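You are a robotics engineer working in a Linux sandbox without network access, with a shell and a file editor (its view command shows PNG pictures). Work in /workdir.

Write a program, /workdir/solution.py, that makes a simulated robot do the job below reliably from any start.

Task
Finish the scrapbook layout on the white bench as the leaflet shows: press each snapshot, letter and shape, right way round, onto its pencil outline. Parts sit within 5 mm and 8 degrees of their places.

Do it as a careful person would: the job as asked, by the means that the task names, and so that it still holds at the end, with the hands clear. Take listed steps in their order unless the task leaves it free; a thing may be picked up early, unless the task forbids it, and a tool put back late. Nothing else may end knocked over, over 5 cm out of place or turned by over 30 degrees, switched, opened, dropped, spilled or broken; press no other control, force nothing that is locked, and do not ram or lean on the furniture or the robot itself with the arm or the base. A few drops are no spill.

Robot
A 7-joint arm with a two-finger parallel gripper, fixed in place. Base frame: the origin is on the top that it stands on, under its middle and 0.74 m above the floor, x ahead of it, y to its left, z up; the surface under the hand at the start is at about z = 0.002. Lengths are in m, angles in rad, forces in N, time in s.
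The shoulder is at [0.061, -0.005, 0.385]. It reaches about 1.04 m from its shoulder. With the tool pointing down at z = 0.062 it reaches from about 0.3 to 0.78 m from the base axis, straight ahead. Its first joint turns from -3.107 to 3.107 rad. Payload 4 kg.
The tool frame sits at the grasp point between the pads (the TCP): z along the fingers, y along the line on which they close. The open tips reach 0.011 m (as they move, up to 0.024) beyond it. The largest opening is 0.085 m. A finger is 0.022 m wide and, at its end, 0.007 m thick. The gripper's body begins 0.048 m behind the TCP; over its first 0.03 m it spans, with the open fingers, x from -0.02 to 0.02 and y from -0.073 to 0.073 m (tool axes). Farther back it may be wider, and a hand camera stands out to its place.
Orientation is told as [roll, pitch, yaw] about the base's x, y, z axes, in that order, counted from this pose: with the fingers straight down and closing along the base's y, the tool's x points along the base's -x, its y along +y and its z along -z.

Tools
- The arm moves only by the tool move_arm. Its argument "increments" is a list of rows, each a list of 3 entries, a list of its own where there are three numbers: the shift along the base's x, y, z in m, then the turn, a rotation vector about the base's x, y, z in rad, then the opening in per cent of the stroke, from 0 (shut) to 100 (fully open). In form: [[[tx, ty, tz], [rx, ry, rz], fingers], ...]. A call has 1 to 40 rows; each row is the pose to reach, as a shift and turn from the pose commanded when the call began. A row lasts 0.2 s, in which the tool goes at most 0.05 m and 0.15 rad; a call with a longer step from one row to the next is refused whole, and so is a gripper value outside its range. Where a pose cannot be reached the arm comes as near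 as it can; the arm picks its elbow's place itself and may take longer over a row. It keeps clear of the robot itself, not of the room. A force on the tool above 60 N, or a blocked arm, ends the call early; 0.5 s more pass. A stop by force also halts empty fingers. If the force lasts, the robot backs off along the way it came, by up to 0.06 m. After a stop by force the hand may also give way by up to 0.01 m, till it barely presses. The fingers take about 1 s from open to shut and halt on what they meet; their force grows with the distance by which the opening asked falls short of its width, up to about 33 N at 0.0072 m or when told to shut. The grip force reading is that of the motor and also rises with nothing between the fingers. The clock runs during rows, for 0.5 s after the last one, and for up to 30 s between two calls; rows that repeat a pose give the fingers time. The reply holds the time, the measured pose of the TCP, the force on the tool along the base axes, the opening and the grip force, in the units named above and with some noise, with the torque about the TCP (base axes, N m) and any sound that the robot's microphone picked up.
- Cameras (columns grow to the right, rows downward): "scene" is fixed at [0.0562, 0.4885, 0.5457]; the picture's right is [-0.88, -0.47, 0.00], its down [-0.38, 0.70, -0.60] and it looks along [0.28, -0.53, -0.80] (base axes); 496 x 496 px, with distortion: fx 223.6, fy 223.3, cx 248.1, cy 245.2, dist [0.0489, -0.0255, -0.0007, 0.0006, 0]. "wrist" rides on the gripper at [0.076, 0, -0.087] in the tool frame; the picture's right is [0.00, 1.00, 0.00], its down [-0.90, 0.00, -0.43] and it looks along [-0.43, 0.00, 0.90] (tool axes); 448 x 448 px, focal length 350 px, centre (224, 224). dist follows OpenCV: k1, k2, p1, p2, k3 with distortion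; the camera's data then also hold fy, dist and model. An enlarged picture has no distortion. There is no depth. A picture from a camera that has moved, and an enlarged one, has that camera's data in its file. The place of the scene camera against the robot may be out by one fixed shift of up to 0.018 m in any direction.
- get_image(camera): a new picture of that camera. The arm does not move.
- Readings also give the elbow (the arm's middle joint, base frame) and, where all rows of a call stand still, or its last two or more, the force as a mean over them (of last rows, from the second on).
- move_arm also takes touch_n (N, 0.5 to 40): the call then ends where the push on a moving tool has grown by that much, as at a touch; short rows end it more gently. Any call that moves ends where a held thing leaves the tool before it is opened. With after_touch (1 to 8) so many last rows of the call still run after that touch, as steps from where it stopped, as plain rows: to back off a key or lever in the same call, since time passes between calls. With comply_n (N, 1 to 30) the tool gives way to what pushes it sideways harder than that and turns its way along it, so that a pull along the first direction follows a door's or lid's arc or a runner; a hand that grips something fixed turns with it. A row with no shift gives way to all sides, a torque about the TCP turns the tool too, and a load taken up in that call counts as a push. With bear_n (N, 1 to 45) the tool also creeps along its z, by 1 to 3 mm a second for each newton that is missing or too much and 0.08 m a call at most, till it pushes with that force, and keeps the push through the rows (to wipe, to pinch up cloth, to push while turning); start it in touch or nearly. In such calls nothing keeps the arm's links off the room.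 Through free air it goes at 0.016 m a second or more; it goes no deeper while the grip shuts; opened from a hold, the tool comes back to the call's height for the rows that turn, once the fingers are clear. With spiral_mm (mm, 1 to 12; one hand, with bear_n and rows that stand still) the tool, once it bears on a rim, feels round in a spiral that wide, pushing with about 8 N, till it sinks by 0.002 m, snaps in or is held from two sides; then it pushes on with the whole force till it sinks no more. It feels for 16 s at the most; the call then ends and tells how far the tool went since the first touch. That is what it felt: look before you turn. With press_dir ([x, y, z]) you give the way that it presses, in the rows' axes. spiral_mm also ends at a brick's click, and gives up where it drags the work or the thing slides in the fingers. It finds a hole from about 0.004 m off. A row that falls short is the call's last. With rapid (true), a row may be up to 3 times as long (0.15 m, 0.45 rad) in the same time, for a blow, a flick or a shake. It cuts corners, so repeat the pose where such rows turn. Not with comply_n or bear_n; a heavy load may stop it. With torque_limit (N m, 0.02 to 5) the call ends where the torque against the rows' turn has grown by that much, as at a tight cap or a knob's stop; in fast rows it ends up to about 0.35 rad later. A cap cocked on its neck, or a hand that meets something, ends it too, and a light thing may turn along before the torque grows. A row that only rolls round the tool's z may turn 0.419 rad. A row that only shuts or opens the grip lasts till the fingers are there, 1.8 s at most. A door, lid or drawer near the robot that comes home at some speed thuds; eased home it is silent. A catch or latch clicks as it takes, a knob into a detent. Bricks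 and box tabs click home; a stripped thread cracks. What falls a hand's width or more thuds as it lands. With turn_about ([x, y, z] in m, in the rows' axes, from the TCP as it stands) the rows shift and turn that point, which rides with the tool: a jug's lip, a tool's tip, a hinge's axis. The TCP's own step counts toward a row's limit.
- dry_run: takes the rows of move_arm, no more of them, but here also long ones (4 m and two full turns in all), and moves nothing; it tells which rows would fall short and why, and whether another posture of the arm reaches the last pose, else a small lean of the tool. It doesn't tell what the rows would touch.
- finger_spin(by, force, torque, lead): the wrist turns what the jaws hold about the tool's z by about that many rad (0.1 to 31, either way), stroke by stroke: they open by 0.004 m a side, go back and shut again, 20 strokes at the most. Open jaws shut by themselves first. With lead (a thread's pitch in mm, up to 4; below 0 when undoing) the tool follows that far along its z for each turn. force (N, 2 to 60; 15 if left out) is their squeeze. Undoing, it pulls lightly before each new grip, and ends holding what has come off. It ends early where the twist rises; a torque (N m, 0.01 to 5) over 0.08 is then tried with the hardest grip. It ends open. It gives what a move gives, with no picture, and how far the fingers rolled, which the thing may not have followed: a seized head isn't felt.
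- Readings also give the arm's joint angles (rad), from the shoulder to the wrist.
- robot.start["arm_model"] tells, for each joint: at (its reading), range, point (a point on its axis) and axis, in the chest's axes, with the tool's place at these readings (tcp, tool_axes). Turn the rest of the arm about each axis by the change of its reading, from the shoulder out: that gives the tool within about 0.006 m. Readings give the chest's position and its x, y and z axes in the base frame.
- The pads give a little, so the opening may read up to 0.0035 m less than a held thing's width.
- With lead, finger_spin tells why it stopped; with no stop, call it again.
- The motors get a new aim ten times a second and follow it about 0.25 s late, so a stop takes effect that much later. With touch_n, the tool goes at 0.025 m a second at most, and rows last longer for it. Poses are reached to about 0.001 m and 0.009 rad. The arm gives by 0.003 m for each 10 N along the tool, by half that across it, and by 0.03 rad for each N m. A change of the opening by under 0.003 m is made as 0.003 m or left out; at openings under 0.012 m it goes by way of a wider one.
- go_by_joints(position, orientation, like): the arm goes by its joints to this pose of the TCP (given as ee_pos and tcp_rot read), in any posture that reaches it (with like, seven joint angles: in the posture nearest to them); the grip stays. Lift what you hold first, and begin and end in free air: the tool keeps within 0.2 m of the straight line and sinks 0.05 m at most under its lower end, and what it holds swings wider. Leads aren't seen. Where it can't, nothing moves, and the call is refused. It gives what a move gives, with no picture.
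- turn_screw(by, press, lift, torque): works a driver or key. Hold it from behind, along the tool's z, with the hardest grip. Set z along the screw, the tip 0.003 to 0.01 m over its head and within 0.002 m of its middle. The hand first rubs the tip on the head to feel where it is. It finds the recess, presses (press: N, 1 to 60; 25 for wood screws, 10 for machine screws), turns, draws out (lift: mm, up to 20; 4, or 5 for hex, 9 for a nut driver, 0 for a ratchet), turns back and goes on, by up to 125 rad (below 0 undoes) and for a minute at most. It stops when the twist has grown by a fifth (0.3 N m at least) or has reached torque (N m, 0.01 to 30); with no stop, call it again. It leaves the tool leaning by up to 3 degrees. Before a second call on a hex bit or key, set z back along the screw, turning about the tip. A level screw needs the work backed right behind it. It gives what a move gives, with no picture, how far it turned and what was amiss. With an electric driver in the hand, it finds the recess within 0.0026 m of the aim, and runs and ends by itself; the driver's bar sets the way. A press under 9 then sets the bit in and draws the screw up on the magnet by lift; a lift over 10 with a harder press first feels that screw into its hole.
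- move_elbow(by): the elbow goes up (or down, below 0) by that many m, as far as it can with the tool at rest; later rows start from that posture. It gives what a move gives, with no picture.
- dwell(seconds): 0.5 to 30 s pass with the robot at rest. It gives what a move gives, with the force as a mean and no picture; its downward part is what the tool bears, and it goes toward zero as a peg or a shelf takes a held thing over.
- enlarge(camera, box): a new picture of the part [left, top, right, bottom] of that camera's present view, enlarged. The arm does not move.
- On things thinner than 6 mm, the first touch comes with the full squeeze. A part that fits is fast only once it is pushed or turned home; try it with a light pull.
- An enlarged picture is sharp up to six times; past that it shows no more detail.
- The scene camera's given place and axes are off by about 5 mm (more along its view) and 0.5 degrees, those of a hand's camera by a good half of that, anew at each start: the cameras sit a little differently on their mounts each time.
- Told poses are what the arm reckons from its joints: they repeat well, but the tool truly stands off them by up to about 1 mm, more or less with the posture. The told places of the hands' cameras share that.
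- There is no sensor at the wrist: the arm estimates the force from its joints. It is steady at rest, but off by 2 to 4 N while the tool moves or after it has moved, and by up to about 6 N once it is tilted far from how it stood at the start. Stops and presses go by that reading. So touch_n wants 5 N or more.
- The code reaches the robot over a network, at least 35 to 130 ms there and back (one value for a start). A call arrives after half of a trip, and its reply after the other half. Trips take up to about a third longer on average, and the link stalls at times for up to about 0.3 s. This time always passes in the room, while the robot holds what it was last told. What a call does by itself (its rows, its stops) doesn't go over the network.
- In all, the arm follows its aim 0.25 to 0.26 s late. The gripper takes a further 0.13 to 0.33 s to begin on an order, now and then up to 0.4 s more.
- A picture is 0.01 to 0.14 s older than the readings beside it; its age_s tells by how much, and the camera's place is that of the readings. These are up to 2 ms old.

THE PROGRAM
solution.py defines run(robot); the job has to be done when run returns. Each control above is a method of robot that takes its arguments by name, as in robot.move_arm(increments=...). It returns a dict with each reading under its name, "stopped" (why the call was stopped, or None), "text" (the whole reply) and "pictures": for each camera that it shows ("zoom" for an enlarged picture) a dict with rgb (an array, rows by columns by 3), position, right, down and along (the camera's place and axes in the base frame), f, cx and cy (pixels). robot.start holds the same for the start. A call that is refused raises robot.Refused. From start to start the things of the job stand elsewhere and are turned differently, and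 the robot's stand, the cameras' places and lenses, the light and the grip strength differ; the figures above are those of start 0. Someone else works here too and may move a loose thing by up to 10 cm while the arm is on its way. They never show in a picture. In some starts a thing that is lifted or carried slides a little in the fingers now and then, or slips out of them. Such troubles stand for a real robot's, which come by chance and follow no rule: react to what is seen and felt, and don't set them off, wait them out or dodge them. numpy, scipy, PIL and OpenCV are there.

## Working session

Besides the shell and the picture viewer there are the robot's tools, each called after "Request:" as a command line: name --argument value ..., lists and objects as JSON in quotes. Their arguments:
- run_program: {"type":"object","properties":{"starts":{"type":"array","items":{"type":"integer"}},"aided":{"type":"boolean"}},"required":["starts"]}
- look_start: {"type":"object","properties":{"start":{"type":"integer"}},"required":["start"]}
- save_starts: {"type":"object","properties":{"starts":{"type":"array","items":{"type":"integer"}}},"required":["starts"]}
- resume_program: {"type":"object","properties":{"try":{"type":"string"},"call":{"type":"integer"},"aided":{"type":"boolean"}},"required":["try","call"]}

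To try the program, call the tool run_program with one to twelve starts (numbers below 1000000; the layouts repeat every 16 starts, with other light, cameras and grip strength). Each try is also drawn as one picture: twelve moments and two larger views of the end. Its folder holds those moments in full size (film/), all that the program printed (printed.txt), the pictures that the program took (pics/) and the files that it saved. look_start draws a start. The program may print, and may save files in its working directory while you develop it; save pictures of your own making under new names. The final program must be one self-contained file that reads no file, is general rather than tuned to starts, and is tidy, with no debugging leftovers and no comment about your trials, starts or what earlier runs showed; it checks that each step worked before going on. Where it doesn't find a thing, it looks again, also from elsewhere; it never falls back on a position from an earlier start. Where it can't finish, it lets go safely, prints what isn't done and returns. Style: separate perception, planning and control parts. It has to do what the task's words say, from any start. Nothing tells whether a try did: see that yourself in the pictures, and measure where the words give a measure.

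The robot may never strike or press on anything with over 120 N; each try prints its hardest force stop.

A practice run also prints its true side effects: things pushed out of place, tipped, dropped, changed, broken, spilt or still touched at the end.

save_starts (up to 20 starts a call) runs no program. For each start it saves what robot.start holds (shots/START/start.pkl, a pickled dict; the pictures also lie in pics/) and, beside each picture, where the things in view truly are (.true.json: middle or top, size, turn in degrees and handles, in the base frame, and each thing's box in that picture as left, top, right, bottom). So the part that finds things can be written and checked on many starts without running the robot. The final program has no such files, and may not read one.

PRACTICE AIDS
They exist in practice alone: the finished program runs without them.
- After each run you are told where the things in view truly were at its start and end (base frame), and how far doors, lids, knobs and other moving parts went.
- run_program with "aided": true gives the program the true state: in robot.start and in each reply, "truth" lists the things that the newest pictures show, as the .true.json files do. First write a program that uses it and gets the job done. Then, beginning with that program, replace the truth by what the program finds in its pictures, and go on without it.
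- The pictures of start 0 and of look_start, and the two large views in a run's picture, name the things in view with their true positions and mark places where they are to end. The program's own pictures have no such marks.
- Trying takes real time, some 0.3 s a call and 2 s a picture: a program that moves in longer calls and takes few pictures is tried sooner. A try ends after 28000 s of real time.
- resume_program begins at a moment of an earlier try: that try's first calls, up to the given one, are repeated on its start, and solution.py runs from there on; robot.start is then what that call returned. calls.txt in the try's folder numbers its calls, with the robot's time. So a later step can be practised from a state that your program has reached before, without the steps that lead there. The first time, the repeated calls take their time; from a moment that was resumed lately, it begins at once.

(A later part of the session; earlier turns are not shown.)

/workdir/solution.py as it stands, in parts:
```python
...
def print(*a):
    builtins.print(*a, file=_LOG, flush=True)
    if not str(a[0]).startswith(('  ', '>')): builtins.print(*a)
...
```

Request:
run_program --starts '[2,4,5,7,9,1]' --aided true

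```text
start 2: the program ran to its end; ended at 686 s after 498 calls; force stops 0; side effects: none; picture: runs/016_start2/film.png
truly, at the start (base frame, m): foam sticker c middle [0.318, 0.461, 0.014], turned -90.0 degrees; foam sticker r middle [0.396, 0.527, 0.014], turned -90.0 degrees; foam sticker o middle [0.24, 0.395, 0.014], turned -90.0 degrees; foam sticker p middle [0.318, 0.527, 0.014], turned -90.0 degrees; foam sticker f middle [0.24, 0.527, 0.014], turned -90.0 degrees; foam sticker u middle [0.396, 0.461, 0.014], turned -90.0 degrees; foam sticker n middle [0.318, 0.395, 0.014], turned -90.0 degrees; teal framed snapshot middle [0.39, -0.112, 0.014], turned -90.0 degrees; pink framed snapshot middle [0.27, -0.065, 0.014], turned -90.0 degrees; green framed snapshot middle [0.27, -0.16, 0.014], turned -90.0 degrees; red foam heart middle [0.237, 0.461, 0.014], turned -90.0 degrees; blue foam flower middle [0.396, 0.395, 0.015], turned -90.0 degrees; scrapbook layout leaflet middle [0.585, 0.201, 0.133], turned -91.0 degrees; pencil marked layout sheet middle [0.31, 0.17, 0.004], turned -90.0 degrees
truly, at the end (base frame, m): foam sticker c middle [0.417, 0.277, 0.008], turned -90.0 degrees; foam sticker r middle [0.417, 0.238, 0.008], turned -92.0 degrees; foam sticker o middle [0.417, 0.198, 0.008], turned -91.0 degrees; foam sticker p middle [0.417, 0.16, 0.008], turned -89.0 degrees; foam sticker f middle [0.203, 0.142, 0.008], turned -90.0 degrees; foam sticker u middle [0.203, 0.102, 0.008], turned -90.0 degrees; foam sticker n middle [0.203, 0.062, 0.008], turned -90.0 degrees; teal framed snapshot middle [0.311, 0.259, 0.007], turned -90.0 degrees; pink framed snapshot middle [0.311, 0.17, 0.007], turned -90.0 degrees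; green framed snapshot middle [0.31, 0.083, 0.007], turned -90.0 degrees; red foam heart middle [0.415, 0.072, 0.007], turned -89.0 degrees; blue foam flower middle [0.204, 0.26, 0.008], turned -90.0 degrees; pencil marked layout sheet middle [0.31, 0.171, 0.004], turned -90.0 degrees; scrapbook layout leaflet middle [0.585, 0.201, 0.133], turned -91.0 degrees
All parts are pressed onto their outlines.
real 908 cpu 55 calls 498

start 4: the program ran to its end; ended at 708 s after 507 calls; force stops 0; side effects: none; picture: runs/016_start4/film.png
truly, at the start (base frame, m): foam sticker c middle [0.318, 0.411, 0.014], turned -90.0 degrees; foam sticker r middle [0.396, 0.477, 0.014], turned -90.0 degrees; foam sticker o middle [0.24, 0.345, 0.014], turned -90.0 degrees; foam sticker p middle [0.318, 0.477, 0.014], turned -90.0 degrees; foam sticker f middle [0.24, 0.477, 0.014], turned -90.0 degrees; foam sticker u middle [0.396, 0.411, 0.014], turned -90.0 degrees; foam sticker n middle [0.318, 0.345, 0.014], turned -90.0 degrees; teal framed snapshot middle [0.39, -0.162, 0.014], turned -90.0 degrees; pink framed snapshot middle [0.27, -0.115, 0.014], turned -90.0 degrees; green framed snapshot middle [0.27, -0.21, 0.014], turned -90.0 degrees; red foam heart middle [0.237, 0.411, 0.014], turned -90.0 degrees; blue foam flower middle [0.396, 0.345, 0.015], turned -90.0 degrees; pencil marked layout sheet middle [0.31, 0.12, 0.004], turned -90.0 degrees
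truly, at the end (base frame, m): foam sticker c middle [0.416, 0.228, 0.008], turned -90.0 degrees; foam sticker r middle [0.416, 0.189, 0.008], turned -90.0 degrees; foam sticker o middle [0.417, 0.147, 0.008], turned -93.0 degrees; foam sticker p middle [0.417, 0.107, 0.008], turned -89.0 degrees; foam sticker f middle [0.203, 0.092, 0.008], turned -90.0 degrees; foam sticker u middle [0.204, 0.052, 0.008], turned -90.0 degrees; foam sticker n middle [0.203, 0.011, 0.008], turned -90.0 degrees; teal framed snapshot middle [0.311, 0.208, 0.007], turned -90.0 degrees; pink framed snapshot middle [0.31, 0.12, 0.007], turned -90.0 degrees; green framed snapshot middle [0.31, 0.032, 0.007], turned -90.0 degrees; red foam heart middle [0.414, 0.021, 0.007], turned -90.0 degrees; blue foam flower middle [0.203, 0.21, 0.008], turned -90.0 degrees; pencil marked layout sheet middle [0.31, 0.12, 0.004], turned -90.0 degrees; scrapbook layout leaflet middle [0.582, 0.115, 0.133], turned -91.0 degrees
While laying the letter F: stopped in row 9: the held thing left the tool; the commanded pose is now the measured one
All parts are pressed onto their outlines.
real 957 cpu 58 calls 507

start 5: the program ran to its end; ended at 1015 s after 665 calls; force stops 0; side effects: none; picture: runs/016_start5/film.png
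truly, at the start (base frame, m): foam sticker c middle [0.318, 0.411, 0.014], turned -90.0 degrees; foam sticker r middle [0.396, 0.477, 0.014], turned -90.0 degrees; foam sticker o middle [0.24, 0.345, 0.014], turned -90.0 degrees; foam sticker p middle [0.318, 0.477, 0.014], turned -90.0 degrees; foam sticker f middle [0.24, 0.477, 0.014], turned -90.0 degrees; foam sticker u middle [0.396, 0.411, 0.014], turned -90.0 degrees; foam sticker n middle [0.318, 0.345, 0.014], turned -90.0 degrees; teal framed snapshot middle [0.39, -0.162, 0.014], turned -90.0 degrees; pink framed snapshot middle [0.27, -0.115, 0.014], turned -90.0 degrees; green framed snapshot middle [0.27, -0.21, 0.014], turned -90.0 degrees; red foam heart middle [0.237, 0.411, 0.014], turned -90.0 degrees; blue foam flower middle [0.396, 0.345, 0.015], turned -90.0 degrees; scrapbook layout leaflet middle [0.58, 0.122, 0.133], turned -91.0 degrees; pencil marked layout sheet middle [0.31, 0.12, 0.004], turned -90.0 degrees
truly, at the end (base frame, m): foam sticker c middle [0.416, 0.228, 0.008], turned -91.0 degrees; foam sticker r middle [0.416, 0.187, 0.008], turned -92.0 degrees; foam sticker o middle [0.417, 0.148, 0.008], turned -88.0 degrees; foam sticker p middle [0.416, 0.108, 0.008], turned -90.0 degrees; foam sticker f middle [0.24, 0.477, 0.014], turned -90.0 degrees; foam sticker u middle [0.242, 0.117, 0.008], turned -72.0 degrees; foam sticker n middle [0.203, 0.013, 0.008], turned -90.0 degrees; teal framed snapshot middle [0.309, 0.208, 0.007], turned -90.0 degrees; pink framed snapshot middle [0.308, 0.122, 0.007], turned -90.0 degrees; green framed snapshot middle [0.31, 0.033, 0.007], turned -90.0 degrees; red foam heart middle [0.237, 0.411, 0.014], turned -90.0 degrees; blue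 foam flower middle [0.396, 0.345, 0.015], turned -90.0 degrees; pencil marked layout sheet middle [0.309, 0.121, 0.004], turned -90.0 degrees; scrapbook layout leaflet middle [0.58, 0.122, 0.133], turned -91.0 degrees
While laying the letter U: stopped in row 16: the held thing left the tool; the commanded pose is now the measured one
While laying the letter U: the letter U cannot be drawn into the open
While laying the letter U: the letter U cannot be drawn into the open
While laying the letter U: the letter U cannot be drawn into the open
While laying the letter U: the letter U cannot be drawn into the open
While laying the letter U: the letter U cannot be drawn into the open
While laying the letter U: the letter U cannot be drawn into the open
While laying the letter U: the letter U cannot be drawn into the open
Giving up: laying the letter U failed
Not done: letter U, letter F, flower, heart
real 1241 cpu 70 calls 665

start 7: the program ran to its end; ended at 623 s after 475 calls; force stops 0; side effects: none; picture: runs/016_start7/film.png
truly, at the start (base frame, m): foam sticker c middle [0.586, 0.136, 0.014], turned -135.0 degrees; foam sticker r middle [0.688, 0.128, 0.014], turned -135.0 degrees; foam sticker o middle [0.484, 0.145, 0.014], turned -135.0 degrees; foam sticker p middle [0.633, 0.183, 0.014], turned -135.0 degrees; foam sticker f middle [0.578, 0.238, 0.014], turned -135.0 degrees; foam sticker u middle [0.641, 0.081, 0.014], turned -135.0 degrees; foam sticker n middle [0.54, 0.09, 0.014], turned -135.0 degrees; teal framed snapshot middle [0.232, -0.32, 0.014], turned -135.0 degrees; pink framed snapshot middle [0.18, -0.202, 0.014], turned -135.0 degrees; green framed snapshot middle [0.113, -0.269, 0.014], turned -135.0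 degrees; red foam heart middle [0.529, 0.194, 0.014], turned -135.0 degrees; blue foam flower middle [0.595, 0.035, 0.015], turned -135.0 degrees
truly, at the end (base frame, m): foam sticker c middle [0.527, -0.063, 0.008], turned -136.0 degrees; foam sticker r middle [0.499, -0.09, 0.008], turned -135.0 degrees; foam sticker o middle [0.471, -0.119, 0.008], turned -133.0 degrees; foam sticker p middle [0.442, -0.148, 0.008], turned -133.0 degrees; foam sticker f middle [0.278, -0.01, 0.008], turned -135.0 degrees; foam sticker u middle [0.252, -0.037, 0.008], turned -135.0 degrees; foam sticker n middle [0.224, -0.065, 0.008], turned -135.0 degrees; teal framed snapshot middle [0.436, 0.0, 0.007], turned -135.0 degrees; pink framed snapshot middle [0.376, -0.064, 0.007], turned -135.0 degrees; green framed snapshot middle [0.313, -0.125, 0.007], turned -135.0 degrees; red foam heart middle [0.379, -0.208, 0.007], turned -135.0 degrees; blue foam flower middle [0.364, 0.075, 0.008], turned -135.0 degrees; pencil marked layout sheet middle [0.376, -0.064, 0.004], turned -135.0 degrees; scrapbook layout leaflet middle [0.571, -0.253, 0.133], turned -134.0 degrees
All parts are pressed onto their outlines.
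real 861 cpu 56 calls 475

start 9: the program ran to its end; ended at 575 s after 433 calls; force stops 0; side effects: none; picture: runs/016_start9/film.png
truly, at the start (base frame, m): foam sticker c middle [0.318, 0.311, 0.014], turned -90.0 degrees; foam sticker r middle [0.396, 0.377, 0.014], turned -90.0 degrees; foam sticker o middle [0.24, 0.245, 0.014], turned -90.0 degrees; foam sticker p middle [0.318, 0.377, 0.014], turned -90.0 degrees; foam sticker f middle [0.24, 0.377, 0.014], turned -90.0 degrees; foam sticker u middle [0.396, 0.311, 0.014], turned -90.0 degrees; foam sticker n middle [0.318, 0.245, 0.014], turned -90.0 degrees; teal framed snapshot middle [0.39, -0.262, 0.014], turned -90.0 degrees; pink framed snapshot middle [0.27, -0.215, 0.014], turned -90.0 degrees; green framed snapshot middle [0.27, -0.31, 0.014], turned -90.0 degrees; red foam heart middle [0.237, 0.311, 0.014], turned -90.0 degrees; blue foam flower middle [0.396, 0.245, 0.015], turned -90.0 degrees; pencil marked layout sheet middle [0.31, 0.02, 0.004], turned -90.0 degrees
truly, at the end (base frame, m): foam sticker c middle [0.416, 0.128, 0.008], turned -90.0 degrees; foam sticker r middle [0.418, 0.088, 0.008], turned -91.0 degrees; foam sticker o middle [0.417, 0.048, 0.008], turned -88.0 degrees; foam sticker p middle [0.418, 0.009, 0.008], turned -90.0 degrees; foam sticker f middle [0.203, -0.009, 0.008], turned -91.0 degrees; foam sticker u middle [0.204, -0.048, 0.008], turned -90.0 degrees; foam sticker n middle [0.204, -0.089, 0.008], turned -90.0 degrees; teal framed snapshot middle [0.31, 0.108, 0.007], turned -90.0 degrees; pink framed snapshot middle [0.311, 0.019, 0.007], turned -90.0 degrees; green framed snapshot middle [0.31, -0.067, 0.007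], turned -89.0 degrees; red foam heart middle [0.415, -0.079, 0.007], turned -90.0 degrees; blue foam flower middle [0.204, 0.109, 0.008], turned -90.0 degrees; pencil marked layout sheet middle [0.311, 0.02, 0.004], turned -90.0 degrees; scrapbook layout leaflet middle [0.587, 0.04, 0.133], turned -89.0 degrees
All parts are pressed onto their outlines.
real 777 cpu 52 calls 433

start 1: the program ran to its end; ended at 759 s after 568 calls; force stops 0; side effects: none; picture: runs/016_start1/film.png
truly, at the start (base frame, m): foam sticker c middle [0.318, 0.461, 0.014], turned -90.0 degrees; foam sticker r middle [0.396, 0.527, 0.014], turned -90.0 degrees; foam sticker o middle [0.24, 0.395, 0.014], turned -90.0 degrees; foam sticker p middle [0.318, 0.527, 0.014], turned -90.0 degrees; foam sticker f middle [0.24, 0.527, 0.014], turned -90.0 degrees; foam sticker u middle [0.396, 0.461, 0.014], turned -90.0 degrees; foam sticker n middle [0.318, 0.395, 0.014], turned -90.0 degrees; teal framed snapshot middle [0.39, -0.112, 0.014], turned -90.0 degrees; pink framed snapshot middle [0.27, -0.065, 0.014], turned -90.0 degrees; green framed snapshot middle [0.27, -0.16, 0.014], turned -90.0 degrees; red foam heart middle [0.237, 0.461, 0.014], turned -90.0 degrees; blue foam flower middle [0.396, 0.395, 0.015], turned -90.0 degrees
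truly, at the end (base frame, m): foam sticker c middle [0.417, 0.277, 0.008], turned -91.0 degrees; foam sticker r middle [0.417, 0.238, 0.008], turned -91.0 degrees; foam sticker o middle [0.417, 0.198, 0.008], turned -92.0 degrees; foam sticker p middle [0.418, 0.158, 0.008], turned -91.0 degrees; foam sticker f middle [0.204, 0.14, 0.008], turned -91.0 degrees; foam sticker u middle [0.203, 0.102, 0.008], turned -90.0 degrees; foam sticker n middle [0.204, 0.062, 0.008], turned -91.0 degrees; teal framed snapshot middle [0.311, 0.259, 0.007], turned -90.0 degrees; pink framed snapshot middle [0.311, 0.17, 0.007], turned -90.0 degrees; green framed snapshot middle [0.311, 0.082, 0.007], turned -90.0 degrees; red foam heart middle [0.415, 0.071, 0.007], turned -90.0 degrees; blue foam flower middle [0.204, 0.26, 0.008], turned -90.0 degrees; pencil marked layout sheet middle [0.31, 0.171, 0.004], turned -90.0 degrees; scrapbook layout leaflet middle [0.589, 0.12, 0.133], turned -90.0 degrees
All parts are pressed onto their outlines.
real 1021 cpu 62 calls 568
```

```bash
cd /workdir; n=$(grep -n "While laying the letter U: stopped" runs/016_start5/log.txt | head -1 | cut -d: -f1); sed -n "$((n-18)),$((n+50))p" runs/016_start5/log.txt | sed -E 's/ +T$//; s/, /,/g; s/ +/ /g; s/ q \[.*el [0-9.]+//' | cut -c1-165
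```

```text
> carry letter U grip 90 twist -9.42 lean 0.5 tip -2.0 
 #307 t423.8 n3 [0.3956,0.4153,0.055] [-0.002,0.503,1.571] F [2.1,0.2,1.6] w 0.036 5.4
 #308 t427.4 n18 [0.2226,0.0918,0.0551] [-0.004,0.503,1.571] F [-0.5,0.5,2.1] w 0.0348 0.0 stopped in row 16: the held thing left the tool; the commanded pose is
 #309 t428.6 n3 [0.2227,0.0921,0.055] [-0.002,0.503,1.571] F [-0.1,1.0,2.4] w 0.0348 0.1
 #310 t429.6 n2 [0.2225,0.092,0.0564] [-0.002,0.503,1.571] F [-0.5,1.4,2.1] w 0.0348 0.1
> survey 
 #311 t430.8 n3 [0.2222,0.0917,0.0701] [-0.002,0.503,1.571] F [0.8,0.6,2.0] w 0.0348 0.0
 #312 t434.2 J0.04 [0.1932,0.1147,0.2881] [-0.002,0.3,2.487] F [1.0,0.5,-0.1] w 0.0348 0.1
 #313 t435.7 n2 [0.1934,0.1146,0.2879] [0.0,0.302,2.48] F [1.1,1.3,0.7] w 0.0852 0.1
 #314 pic get_image
 #315 pic enlarge
 sight6 letter U [0.2428 0.1169 0.0134 5.0251 0.0163 0.0558] like 0.99 share 1.00 dguess [ 0.2 0. -0.6 17.8] err [-0.2 -0.1 2.4 -0.1] tilt 0
 #316 t442.4 J0.04 [0.3153,0.1126,0.2804] [0.0,-0.098,3.086] F [2.1,0.8,0.2] w 0.0852 0.0
 #317 t443.4 n2 [0.3154,0.1127,0.2805] [0.0,-0.101,3.081] F [2.9,0.6,0.8] w 0.0852 0.1
 #318 pic get_image
 #319 pic enlarge
 sight6 letter U [ 0.2441 0.1175 0.0137 5.0195 0.0102 -0.0109] like 0.98 share 1.00 dguess [ 1.3 0.6 0.3 -0.3] err [ 1.1 0.5 2.7 -0.4] tilt 0
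 triang letter U [0.2429 0.1173 0.0109 5.0207 0.0269 0.0157] tiltdeg 1.8 err [-0.1 0.3 -0.1 -0.3] tilt 0
While laying the letter U: stopped in row 16: the held thing left the tool; the commanded pose is now the measured one
> let_go
 #320 t445.0 n3 [0.3153,0.1127,0.2804] [0.0,-0.101,3.081] F [2.8,0.5,1.0] w 0.0852 0.0
> lay letter U
> touch letter U 
 #321 t447.5 n8 [0.2361,0.1176,0.0615] [0.0,-0.204,3.084] F [-0.5,-0.3,0.6] w 0.0 24.2
 #322 t448.7 n3 [0.2372,0.1176,0.0446] [0.0,-0.204,3.084] F [2.0,0.2,0.9] w 0.0 24.2
 #323 t449.9 n3 [0.2372,0.1176,0.0447] [0.0,-0.202,3.084] F [1.9,0.3,0.9] w 0.0 24.9
 #324 t451.7 n5T [0.2371,0.1175,0.0362] [0.0,-0.202,3.084] F [0.7,2.3,1.3] w 0.0 27.0 stopped in row 5: the force on the tool changed by as much as was aske
 #325 t453.1 n4 [0.2243,0.1246,0.0363] [0.0,-0.197,3.08] F [3.3,0.9,4.3] w 0.0 24.0
 #326 t454.3 n3 [0.2235,0.1244,0.0553] [0.0,-0.199,3.082] F [0.4,1.0,2.4] w 0.0 24.4
> survey 
 #327 t455.5 n3 [0.2233,0.1244,0.0694] [0.0,-0.199,3.082] F [0.6,0.7,1.7] w 0.0 24.4
 #328 t460.4 J0.08 [0.1933,0.1337,0.2888] [0.0,0.298,2.889] F [1.4,0.9,-0.2] w 0.0 24.9
 #329 t461.9 n2 [0.1945,0.1335,0.2874] [0.0,0.298,2.878] F [0.5,0.9,0.9] w 0.0748 0.2
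 #330 pic get_image
 #331 pic enlarge
 sight6 letter U [ 0.2427 0.117 0.0131 5.0212 -0.0057 -0.0865] like 0.99 share 1.00 dguess [-0.2 -0.5 -0.9 0. ] err [-0.3 0. 2.1 -0.3] tilt 0
 #332 t467.7 J0.03 [0.3385,0.0918,0.2711] [0.0,-0.201,2.883] F [0.8,0.9,0.9] w 0.0852 0.1
 #333 t468.8 n2 [0.3385,0.0919,0.272] [0.0,-0.199,2.885] F [0.5,0.8,1.9] w 0.0852 0.1
 #334 pic get_image
 #335 pic enlarge
 sight6 letter U [ 0.2443 0.117 0.0134 5.0176 0.0129 -0.0062] like 0.98 share 1.00 dguess [ 1.6 -0.1 0.4 -0.2] err [ 1.3 -0. 2.4 -0.5] tilt 0
 triang letter U [0.2428 0.1172 0.011 5.0211 0.0162 0.0117] tiltdeg 1.1 err [-0.2 0.2 0. -0.3] tilt 0
> touch letter U 
 #336 t473.0 J0.04 [0.2374,0.1187,0.0697] [0.0,-0.199,2.885] F [2.1,0.8,1.9] w 0.0852 0.1
 #337 t474.5 n2 [0.2364,0.1185,0.0617] [0.002,-0.202,2.885] F [1.5,0.3,0.9] w 0.0 13.5
 #338 t475.7 n3 [0.2366,0.1184,0.0451] [0.002,-0.202,2.885] F [0.8,0.6,1.4] w 0.0 28.4
 #339 t476.9 n3 [0.2366,0.1184,0.0451] [0.002,-0.202,2.885] F [0.8,0.4,1.3] w 0.0 29.3
 #340 t478.7 n5T [0.2368,0.1186,0.0363] [0.002,-0.202,2.885] F [0.9,-0.1,3.1] w 0.0 26.8 stopped in row 5: the force on the tool changed by as much as was aske
 #341 t480.1 n4 [0.2242,0.126,0.0363] [0.001,-0.199,2.885] F [3.3,1.6,3.3] w 0.0 28.9
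 #342 t481.2 n3 [0.2231,0.1255,0.0554] [0.002,-0.203,2.885] F [1.1,1.9,1.0] w 0.0 28.7
> survey 
 #343 t482.5 n3 [0.2235,0.126,0.0695] [0.002,-0.203,2.885] F [0.9,1.0,-0.1] w 0.0 28.9
 #344 t487.0 J0.11 [0.1935,0.1338,0.2884] [0.0,0.295,2.882] F [2.0,0.6,1.0] w 0.0 28.5
 #345 t488.5 n2 [0.1937,0.1334,0.2883] [-0.002,0.304,2.887] F [0.8,0.1,1.7] w 0.0772 0.1
 #346 pic get_image
 #347 pic enlarge
 sight6 letter U [ 0.2425 0.1173 0.0131 5.0205 -0.0032 -0.083 ] like 0.99 share 1.00 dguess [-0.4 -0.1 -0.9 -0. ] err [-0.5 0.3 2.1 -0.3] tilt 0
 #348 t494.4 J0.02 [0.3383,0.0923,0.2715] [0.004,-0.203,2.883] F [2.1,0.4,2.1] w 0.0852 0.0
 #349 t495.4 n2 [0.3378,0.0917,0.2715] [-0.005,-0.197,2.885] F [0.9,1.2,2.3] w 0.0852 0.0
 #350 pic get_image
 #351 pic enlarge
 sight6 letter U [ 0.2438 0.1168 0.0133 5.0178 0.0134 -0.0058] like 0.98 share 1.00 dguess [ 1.3 -0.5 0.2 -0.2] err [ 0.8 -0.2 2.3 -0.5] tilt 0
 triang letter U [0.2425 0.1173 0.011 5.0204 0.0166 0.0083] tiltdeg 1.1 err [-0.5 0.3 -0. -0.3] tilt 0
> touch letter U 
 #352 t499.6 J0.05 [0.2367,0.1187,0.0691] [-0.002,-0.201,2.885] F [1.5,-0.1,1.4] w 0.0852 0.2
 #353 t501.1 n2 [0.2367,0.1188,0.0623] [0.005,-0.2,2.883] F [0.4,0.5,1.8] w 0.0 0.8
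 #354 t502.4 n3 [0.2362,0.1187,0.0455] [0.005,-0.2,2.883] F [0.8,-0.5,1.1] w 0.0 28.9
 #355 t503.6 n3 [0.2364,0.1187,0.0457] [0.003,-0.2,2.883] F [0.9,-0.4,1.2] w 0.0 30.1
 #356 t505.4 n5T [0.2374,0.1186,0.0364] [0.003,-0.199,2.883] F [1.8,0.1,2.4] w 0.0 26.7 stopped in row 5: the force on the tool changed by as much as was aske
```

```bash
cd /workdir && cat > dev/x3.py <<'EOF'
import numpy as np, cv2
from scipy.spatial.transform import Rotation
def run(robot):
    k = [0]; S = [np.array(robot.start['ee_pos'])]
    def go(w, d=(0,0,0), n=3, rot=(0,0,0), **kw):
        r = robot.move_arm(increments=[[[x*min(1,(i+1)/max(1,n-1)) for x in d],[x*min(1,(i+1)/max(1,n-1)) for x in rot],100*w/85] for i in range(n)], **kw)
        print(f"{r['t']:.1f}", r['ee_pos'], r['ft_force'], f"w{r['gripper_width']*1e3:.1f} f{r['grasp_force']:.1f}", (r['stopped'] or '')[:60]); S[0] = np.array(r['ee_pos'])
    def pic():
        r = robot.get_image(camera='wrist'); k[0] += 1
        cv2.imwrite(f'p{k[0]:04d}.png', r['pictures']['wrist']['rgb'][..., ::-1])
        t = r['truth']; t = t if isinstance(t, list) else t['things']
        print('  pic', k[0], [(x['name'][-6:], x['centre'], x['yaw'], x['tilt']) for x in t if 'pink' in x['name'] or x['name'].endswith(' u')])
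    def to(p, w=0, n=8, **kw): go(w, np.array(p) - S[0], n, **kw)
    pic(); go(0, (0,0,-0.0015)); go(0); pic()
    go(0, (-0.012,0.004,0), n=8); pic()
    go(0, (0,0,-0.0015)); go(0, (0.006,-0.002,0), n=8); pic()
    go(0, (0,0,0.02)); pic()
    to([0.302, 0.122, 0.055]); go(0, (0,0,-0.025), n=9, touch_n=5); go(0, (0,0,-0.002)); pic()
    go(0, (0.0,0.012,0), n=8); pic()
    go(0, (0,0,0.02)); pic()
EOF
cp dev/x3.py solution.py
```

```text
(no output)
```

Request:
resume_program --try "016_start5" --call 324 --aided true

```text
start 5: the program ran to its end; ended at 471 s after 19 calls; force stops 0; side effects: none; picture: runs/017_start5/film.png
truly, at the start (base frame, m): foam sticker c middle [0.318, 0.411, 0.014], turned -90.0 degrees; foam sticker r middle [0.396, 0.477, 0.014], turned -90.0 degrees; foam sticker o middle [0.24, 0.345, 0.014], turned -90.0 degrees; foam sticker p middle [0.318, 0.477, 0.014], turned -90.0 degrees; foam sticker f middle [0.24, 0.477, 0.014], turned -90.0 degrees; foam sticker u middle [0.396, 0.411, 0.014], turned -90.0 degrees; foam sticker n middle [0.318, 0.345, 0.014], turned -90.0 degrees; teal framed snapshot middle [0.39, -0.162, 0.014], turned -90.0 degrees; pink framed snapshot middle [0.27, -0.115, 0.014], turned -90.0 degrees; green framed snapshot middle [0.27, -0.21, 0.014], turned -90.0 degrees; red foam heart middle [0.237, 0.411, 0.014], turned -90.0 degrees; blue foam flower middle [0.396, 0.345, 0.015], turned -90.0 degrees; scrapbook layout leaflet middle [0.58, 0.122, 0.133], turned -91.0 degrees; pencil marked layout sheet middle [0.31, 0.12, 0.004], turned -90.0 degrees
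truly, at the end (base frame, m): foam sticker c middle [0.417, 0.227, 0.008], turned -91.0 degrees; foam sticker r middle [0.417, 0.187, 0.008], turned -92.0 degrees; foam sticker o middle [0.418, 0.148, 0.008], turned -88.0 degrees; foam sticker p middle [0.417, 0.108, 0.008], turned -90.0 degrees; foam sticker f middle [0.24, 0.477, 0.014], turned -90.0 degrees; foam sticker u middle [0.243, 0.116, 0.008], turned -72.0 degrees; foam sticker n middle [0.204, 0.012, 0.008], turned -90.0 degrees; teal framed snapshot middle [0.31, 0.208, 0.007], turned -90.0 degrees; pink framed snapshot middle [0.309, 0.121, 0.007], turned -90.0 degrees; green framed snapshot middle [0.311, 0.033, 0.007], turned -90.0 degrees; red foam heart middle [0.237, 0.411, 0.014], turned -90.0 degrees; blue foam flower middle [0.396, 0.345, 0.015], turned -90.0 degrees; pencil marked layout sheet middle [0.31, 0.12, 0.004], turned -90.0 degrees; scrapbook layout leaflet middle [0.58, 0.122, 0.133], turned -91.0 degrees
  pic 1 [('cker u', [0.243, 0.117, 0.008], -72.0, 0), ('apshot', [0.309, 0.121, 0.007], -90.0, 0)]
453.0 [0.237, 0.1175, 0.0362] [0.5, 2.4, 5.1] w0.0 f27.0 
454.2 [0.237, 0.1175, 0.0361] [0.5, 2.4, 5.1] w0.0 f26.4 
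  pic 2 [('cker u', [0.243, 0.117, 0.008], -72.0, 0), ('apshot', [0.309, 0.121, 0.007], -90.0, 0)]
456.5 [0.2274, 0.1214, 0.0363] [5.5, 0.4, 6.0] w0.0 f26.6 
  pic 3 [('cker u', [0.242, 0.117, 0.008], -72.0, 0), ('apshot', [0.309, 0.121, 0.007], -90.0, 0)]
457.8 [0.2272, 0.1215, 0.0362] [5.2, 0.6, 9.1] w0.0 f26.7 
460.0 [0.2278, 0.121, 0.0362] [-2.0, 5.6, 9.4] w0.0 f26.5 
  pic 4 [('cker u', [0.242, 0.117, 0.008], -72.0, 0), ('apshot', [0.309, 0.121, 0.007], -90.0, 0)]
461.3 [0.2311, 0.1195, 0.0531] [0.3, 0.9, 1.1] w0.0 f24.8 
  pic 5 [('cker u', [0.243, 0.116, 0.008], -72.0, 0), ('apshot', [0.309, 0.121, 0.007], -90.0, 0)]
463.6 [0.3019, 0.1216, 0.0551] [-0.1, 0.2, 0.2] w0.0 f24.9 
465.8 [0.3021, 0.1222, 0.0356] [-0.1, 0.6, 3.8] w0.0 f27.1 stopped in row 8: the force on the tool changed by as much a
467.0 [0.3021, 0.1222, 0.0356] [-0.6, 0.4, 8.8] w0.0 f27.0 
  pic 6 [('cker u', [0.243, 0.116, 0.008], -72.0, 0), ('apshot', [0.309, 0.121, 0.007], -90.0, 0)]
469.3 [0.302, 0.1328, 0.0357] [0.6, -4.3, 9.1] w0.0 f26.6 
  pic 7 [('cker u', [0.243, 0.116, 0.008], -72.0, 0), ('apshot', [0.309, 0.121, 0.007], -90.0, 0)]
470.6 [0.302, 0.1344, 0.0534] [0.7, -0.2, 1.1] w0.0 f24.3 
  pic 8 [('cker u', [0.243, 0.116, 0.008], -72.0, 0), ('apshot', [0.309, 0.121, 0.007], -90.0, 0)]
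```

```bash
cd /workdir && python3 - <<'EOF'
s = open('dev/x3.py').read()
s = s[:s.index("    pic(); go(0, (0,0,-0.0015))")]
s += '''    go(0, (0,0,0.02)); to([0.232, 0.153, 0.05]); go(0, (0,0,-0.025), n=9, touch_n=5); go(0, (0,0,0.001)); pic()
    go(0, (0,-0.03,0), n=11, touch_n=8); pic()
    go(0, (0,0.004,0)); go(0, (0,0,0.025)); pic()
    to([0.302, 0.165, 0.055]); go(0, (0,0,-0.03), n=11, touch_n=5); go(0, (0,0,0.001)); pic()
    go(0, (0,-0.02,0), n=8, touch_n=8); pic()
    go(0, (0,0.004,0)); go(0, (0,0,0.025)); pic()
'''
open('dev/x4.py','w').write(s)
EOF
cp dev/x4.py solution.py; ls v pics | head -40; grep -il leaflet runs/00*/printed.txt | head
```

```text
pics:

v:
a.png
inhand.png
leaf.png
m0.png
m1.png
m2.png
m3.png
sheet.png
```

Request:
resume_program --try "016_start5" --call 324 --aided true

```text
start 5: the program ran to its end; ended at 475 s after 19 calls; force stops 0; side effects: none; picture: runs/018_start5/film.png
truly, at the start (base frame, m): foam sticker c middle [0.318, 0.411, 0.014], turned -90.0 degrees; foam sticker r middle [0.396, 0.477, 0.014], turned -90.0 degrees; foam sticker o middle [0.24, 0.345, 0.014], turned -90.0 degrees; foam sticker p middle [0.318, 0.477, 0.014], turned -90.0 degrees; foam sticker f middle [0.24, 0.477, 0.014], turned -90.0 degrees; foam sticker u middle [0.396, 0.411, 0.014], turned -90.0 degrees; foam sticker n middle [0.318, 0.345, 0.014], turned -90.0 degrees; teal framed snapshot middle [0.39, -0.162, 0.014], turned -90.0 degrees; pink framed snapshot middle [0.27, -0.115, 0.014], turned -90.0 degrees; green framed snapshot middle [0.27, -0.21, 0.014], turned -90.0 degrees; red foam heart middle [0.237, 0.411, 0.014], turned -90.0 degrees; blue foam flower middle [0.396, 0.345, 0.015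], turned -90.0 degrees; scrapbook layout leaflet middle [0.58, 0.122, 0.133], turned -91.0 degrees; pencil marked layout sheet middle [0.31, 0.12, 0.004], turned -90.0 degrees
truly, at the end (base frame, m): foam sticker c middle [0.417, 0.227, 0.008], turned -91.0 degrees; foam sticker r middle [0.417, 0.186, 0.008], turned -92.0 degrees; foam sticker o middle [0.418, 0.147, 0.008], turned -88.0 degrees; foam sticker p middle [0.417, 0.107, 0.008], turned -90.0 degrees; foam sticker f middle [0.24, 0.477, 0.014], turned -90.0 degrees; foam sticker u middle [0.245, 0.103, 0.008], turned -77.0 degrees; foam sticker n middle [0.204, 0.011, 0.008], turned -90.0 degrees; teal framed snapshot middle [0.31, 0.207, 0.007], turned -90.0 degrees; pink framed snapshot middle [0.309, 0.111, 0.007], turned -90.0 degrees; green framed snapshot middle [0.311, 0.032, 0.007], turned -90.0 degrees; red foam heart middle [0.237, 0.411, 0.014], turned -90.0 degrees; blue foam flower middle [0.396, 0.345, 0.015], turned -90.0 degrees; pencil marked layout sheet middle [0.311, 0.12, 0.004], turned -90.0 degrees; scrapbook layout leaflet middle [0.58, 0.122, 0.133], turned -91.0 degrees
452.9 [0.2368, 0.1176, 0.056] [1.1, 1.8, 1.2] w0.0 f24.8 
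455.1 [0.232, 0.1526, 0.0503] [0.3, 0.7, 0.1] w0.0 f24.6 
457.3 [0.2322, 0.1532, 0.0298] [-0.3, 0.8, 2.4] w0.0 f26.8 stopped in row 8: the force on the tool changed by as much a
458.5 [0.2323, 0.1534, 0.0309] [-1.2, 0.3, 1.7] w0.0 f24.6 
  pic 1 [('cker u', [0.243, 0.117, 0.008], -72.0, 0), ('apshot', [0.309, 0.121, 0.007], -90.0, 0)]
461.4 [0.2323, 0.1226, 0.0309] [0.4, 1.4, 2.2] w0.0 f24.2 
  pic 2 [('cker u', [0.245, 0.103, 0.008], -77.0, 0), ('apshot', [0.309, 0.12, 0.007], -90.0, 0)]
462.7 [0.2318, 0.1267, 0.031] [0.3, 0.9, 1.6] w0.0 f24.8 
463.9 [0.2323, 0.1269, 0.0555] [0.1, 1.0, 0.9] w0.0 f24.1 
  pic 3 [('cker u', [0.245, 0.103, 0.008], -77.0, 0), ('apshot', [0.309, 0.12, 0.007], -90.0, 0)]
466.2 [0.302, 0.1649, 0.0557] [-0.3, 1.1, 1.5] w0.0 f24.8 
468.9 [0.3018, 0.165, 0.0297] [0.4, 0.4, 3.6] w0.0 f27.0 stopped in row 10: the force on the tool changed by as much 
470.1 [0.3017, 0.1651, 0.0308] [0.0, 0.9, 2.7] w0.0 f24.9 
  pic 4 [('cker u', [0.245, 0.103, 0.008], -77.0, 0), ('apshot', [0.309, 0.12, 0.007], -90.0, 0)]
472.4 [0.3024, 0.145, 0.0306] [0.0, 1.6, 1.3] w0.0 f24.4 
  pic 5 [('cker u', [0.245, 0.103, 0.008], -77.0, 0), ('apshot', [0.309, 0.111, 0.007], -90.0, 0)]
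473.7 [0.3022, 0.1492, 0.0302] [0.8, 0.8, 1.3] w0.0 f24.8 
474.9 [0.3024, 0.149, 0.056] [0.5, 0.4, 0.5] w0.0 f24.7 
  pic 6 [('cker u', [0.245, 0.103, 0.008], -77.0, 0), ('apshot', [0.309, 0.111, 0.007], -90.0, 0)]
```

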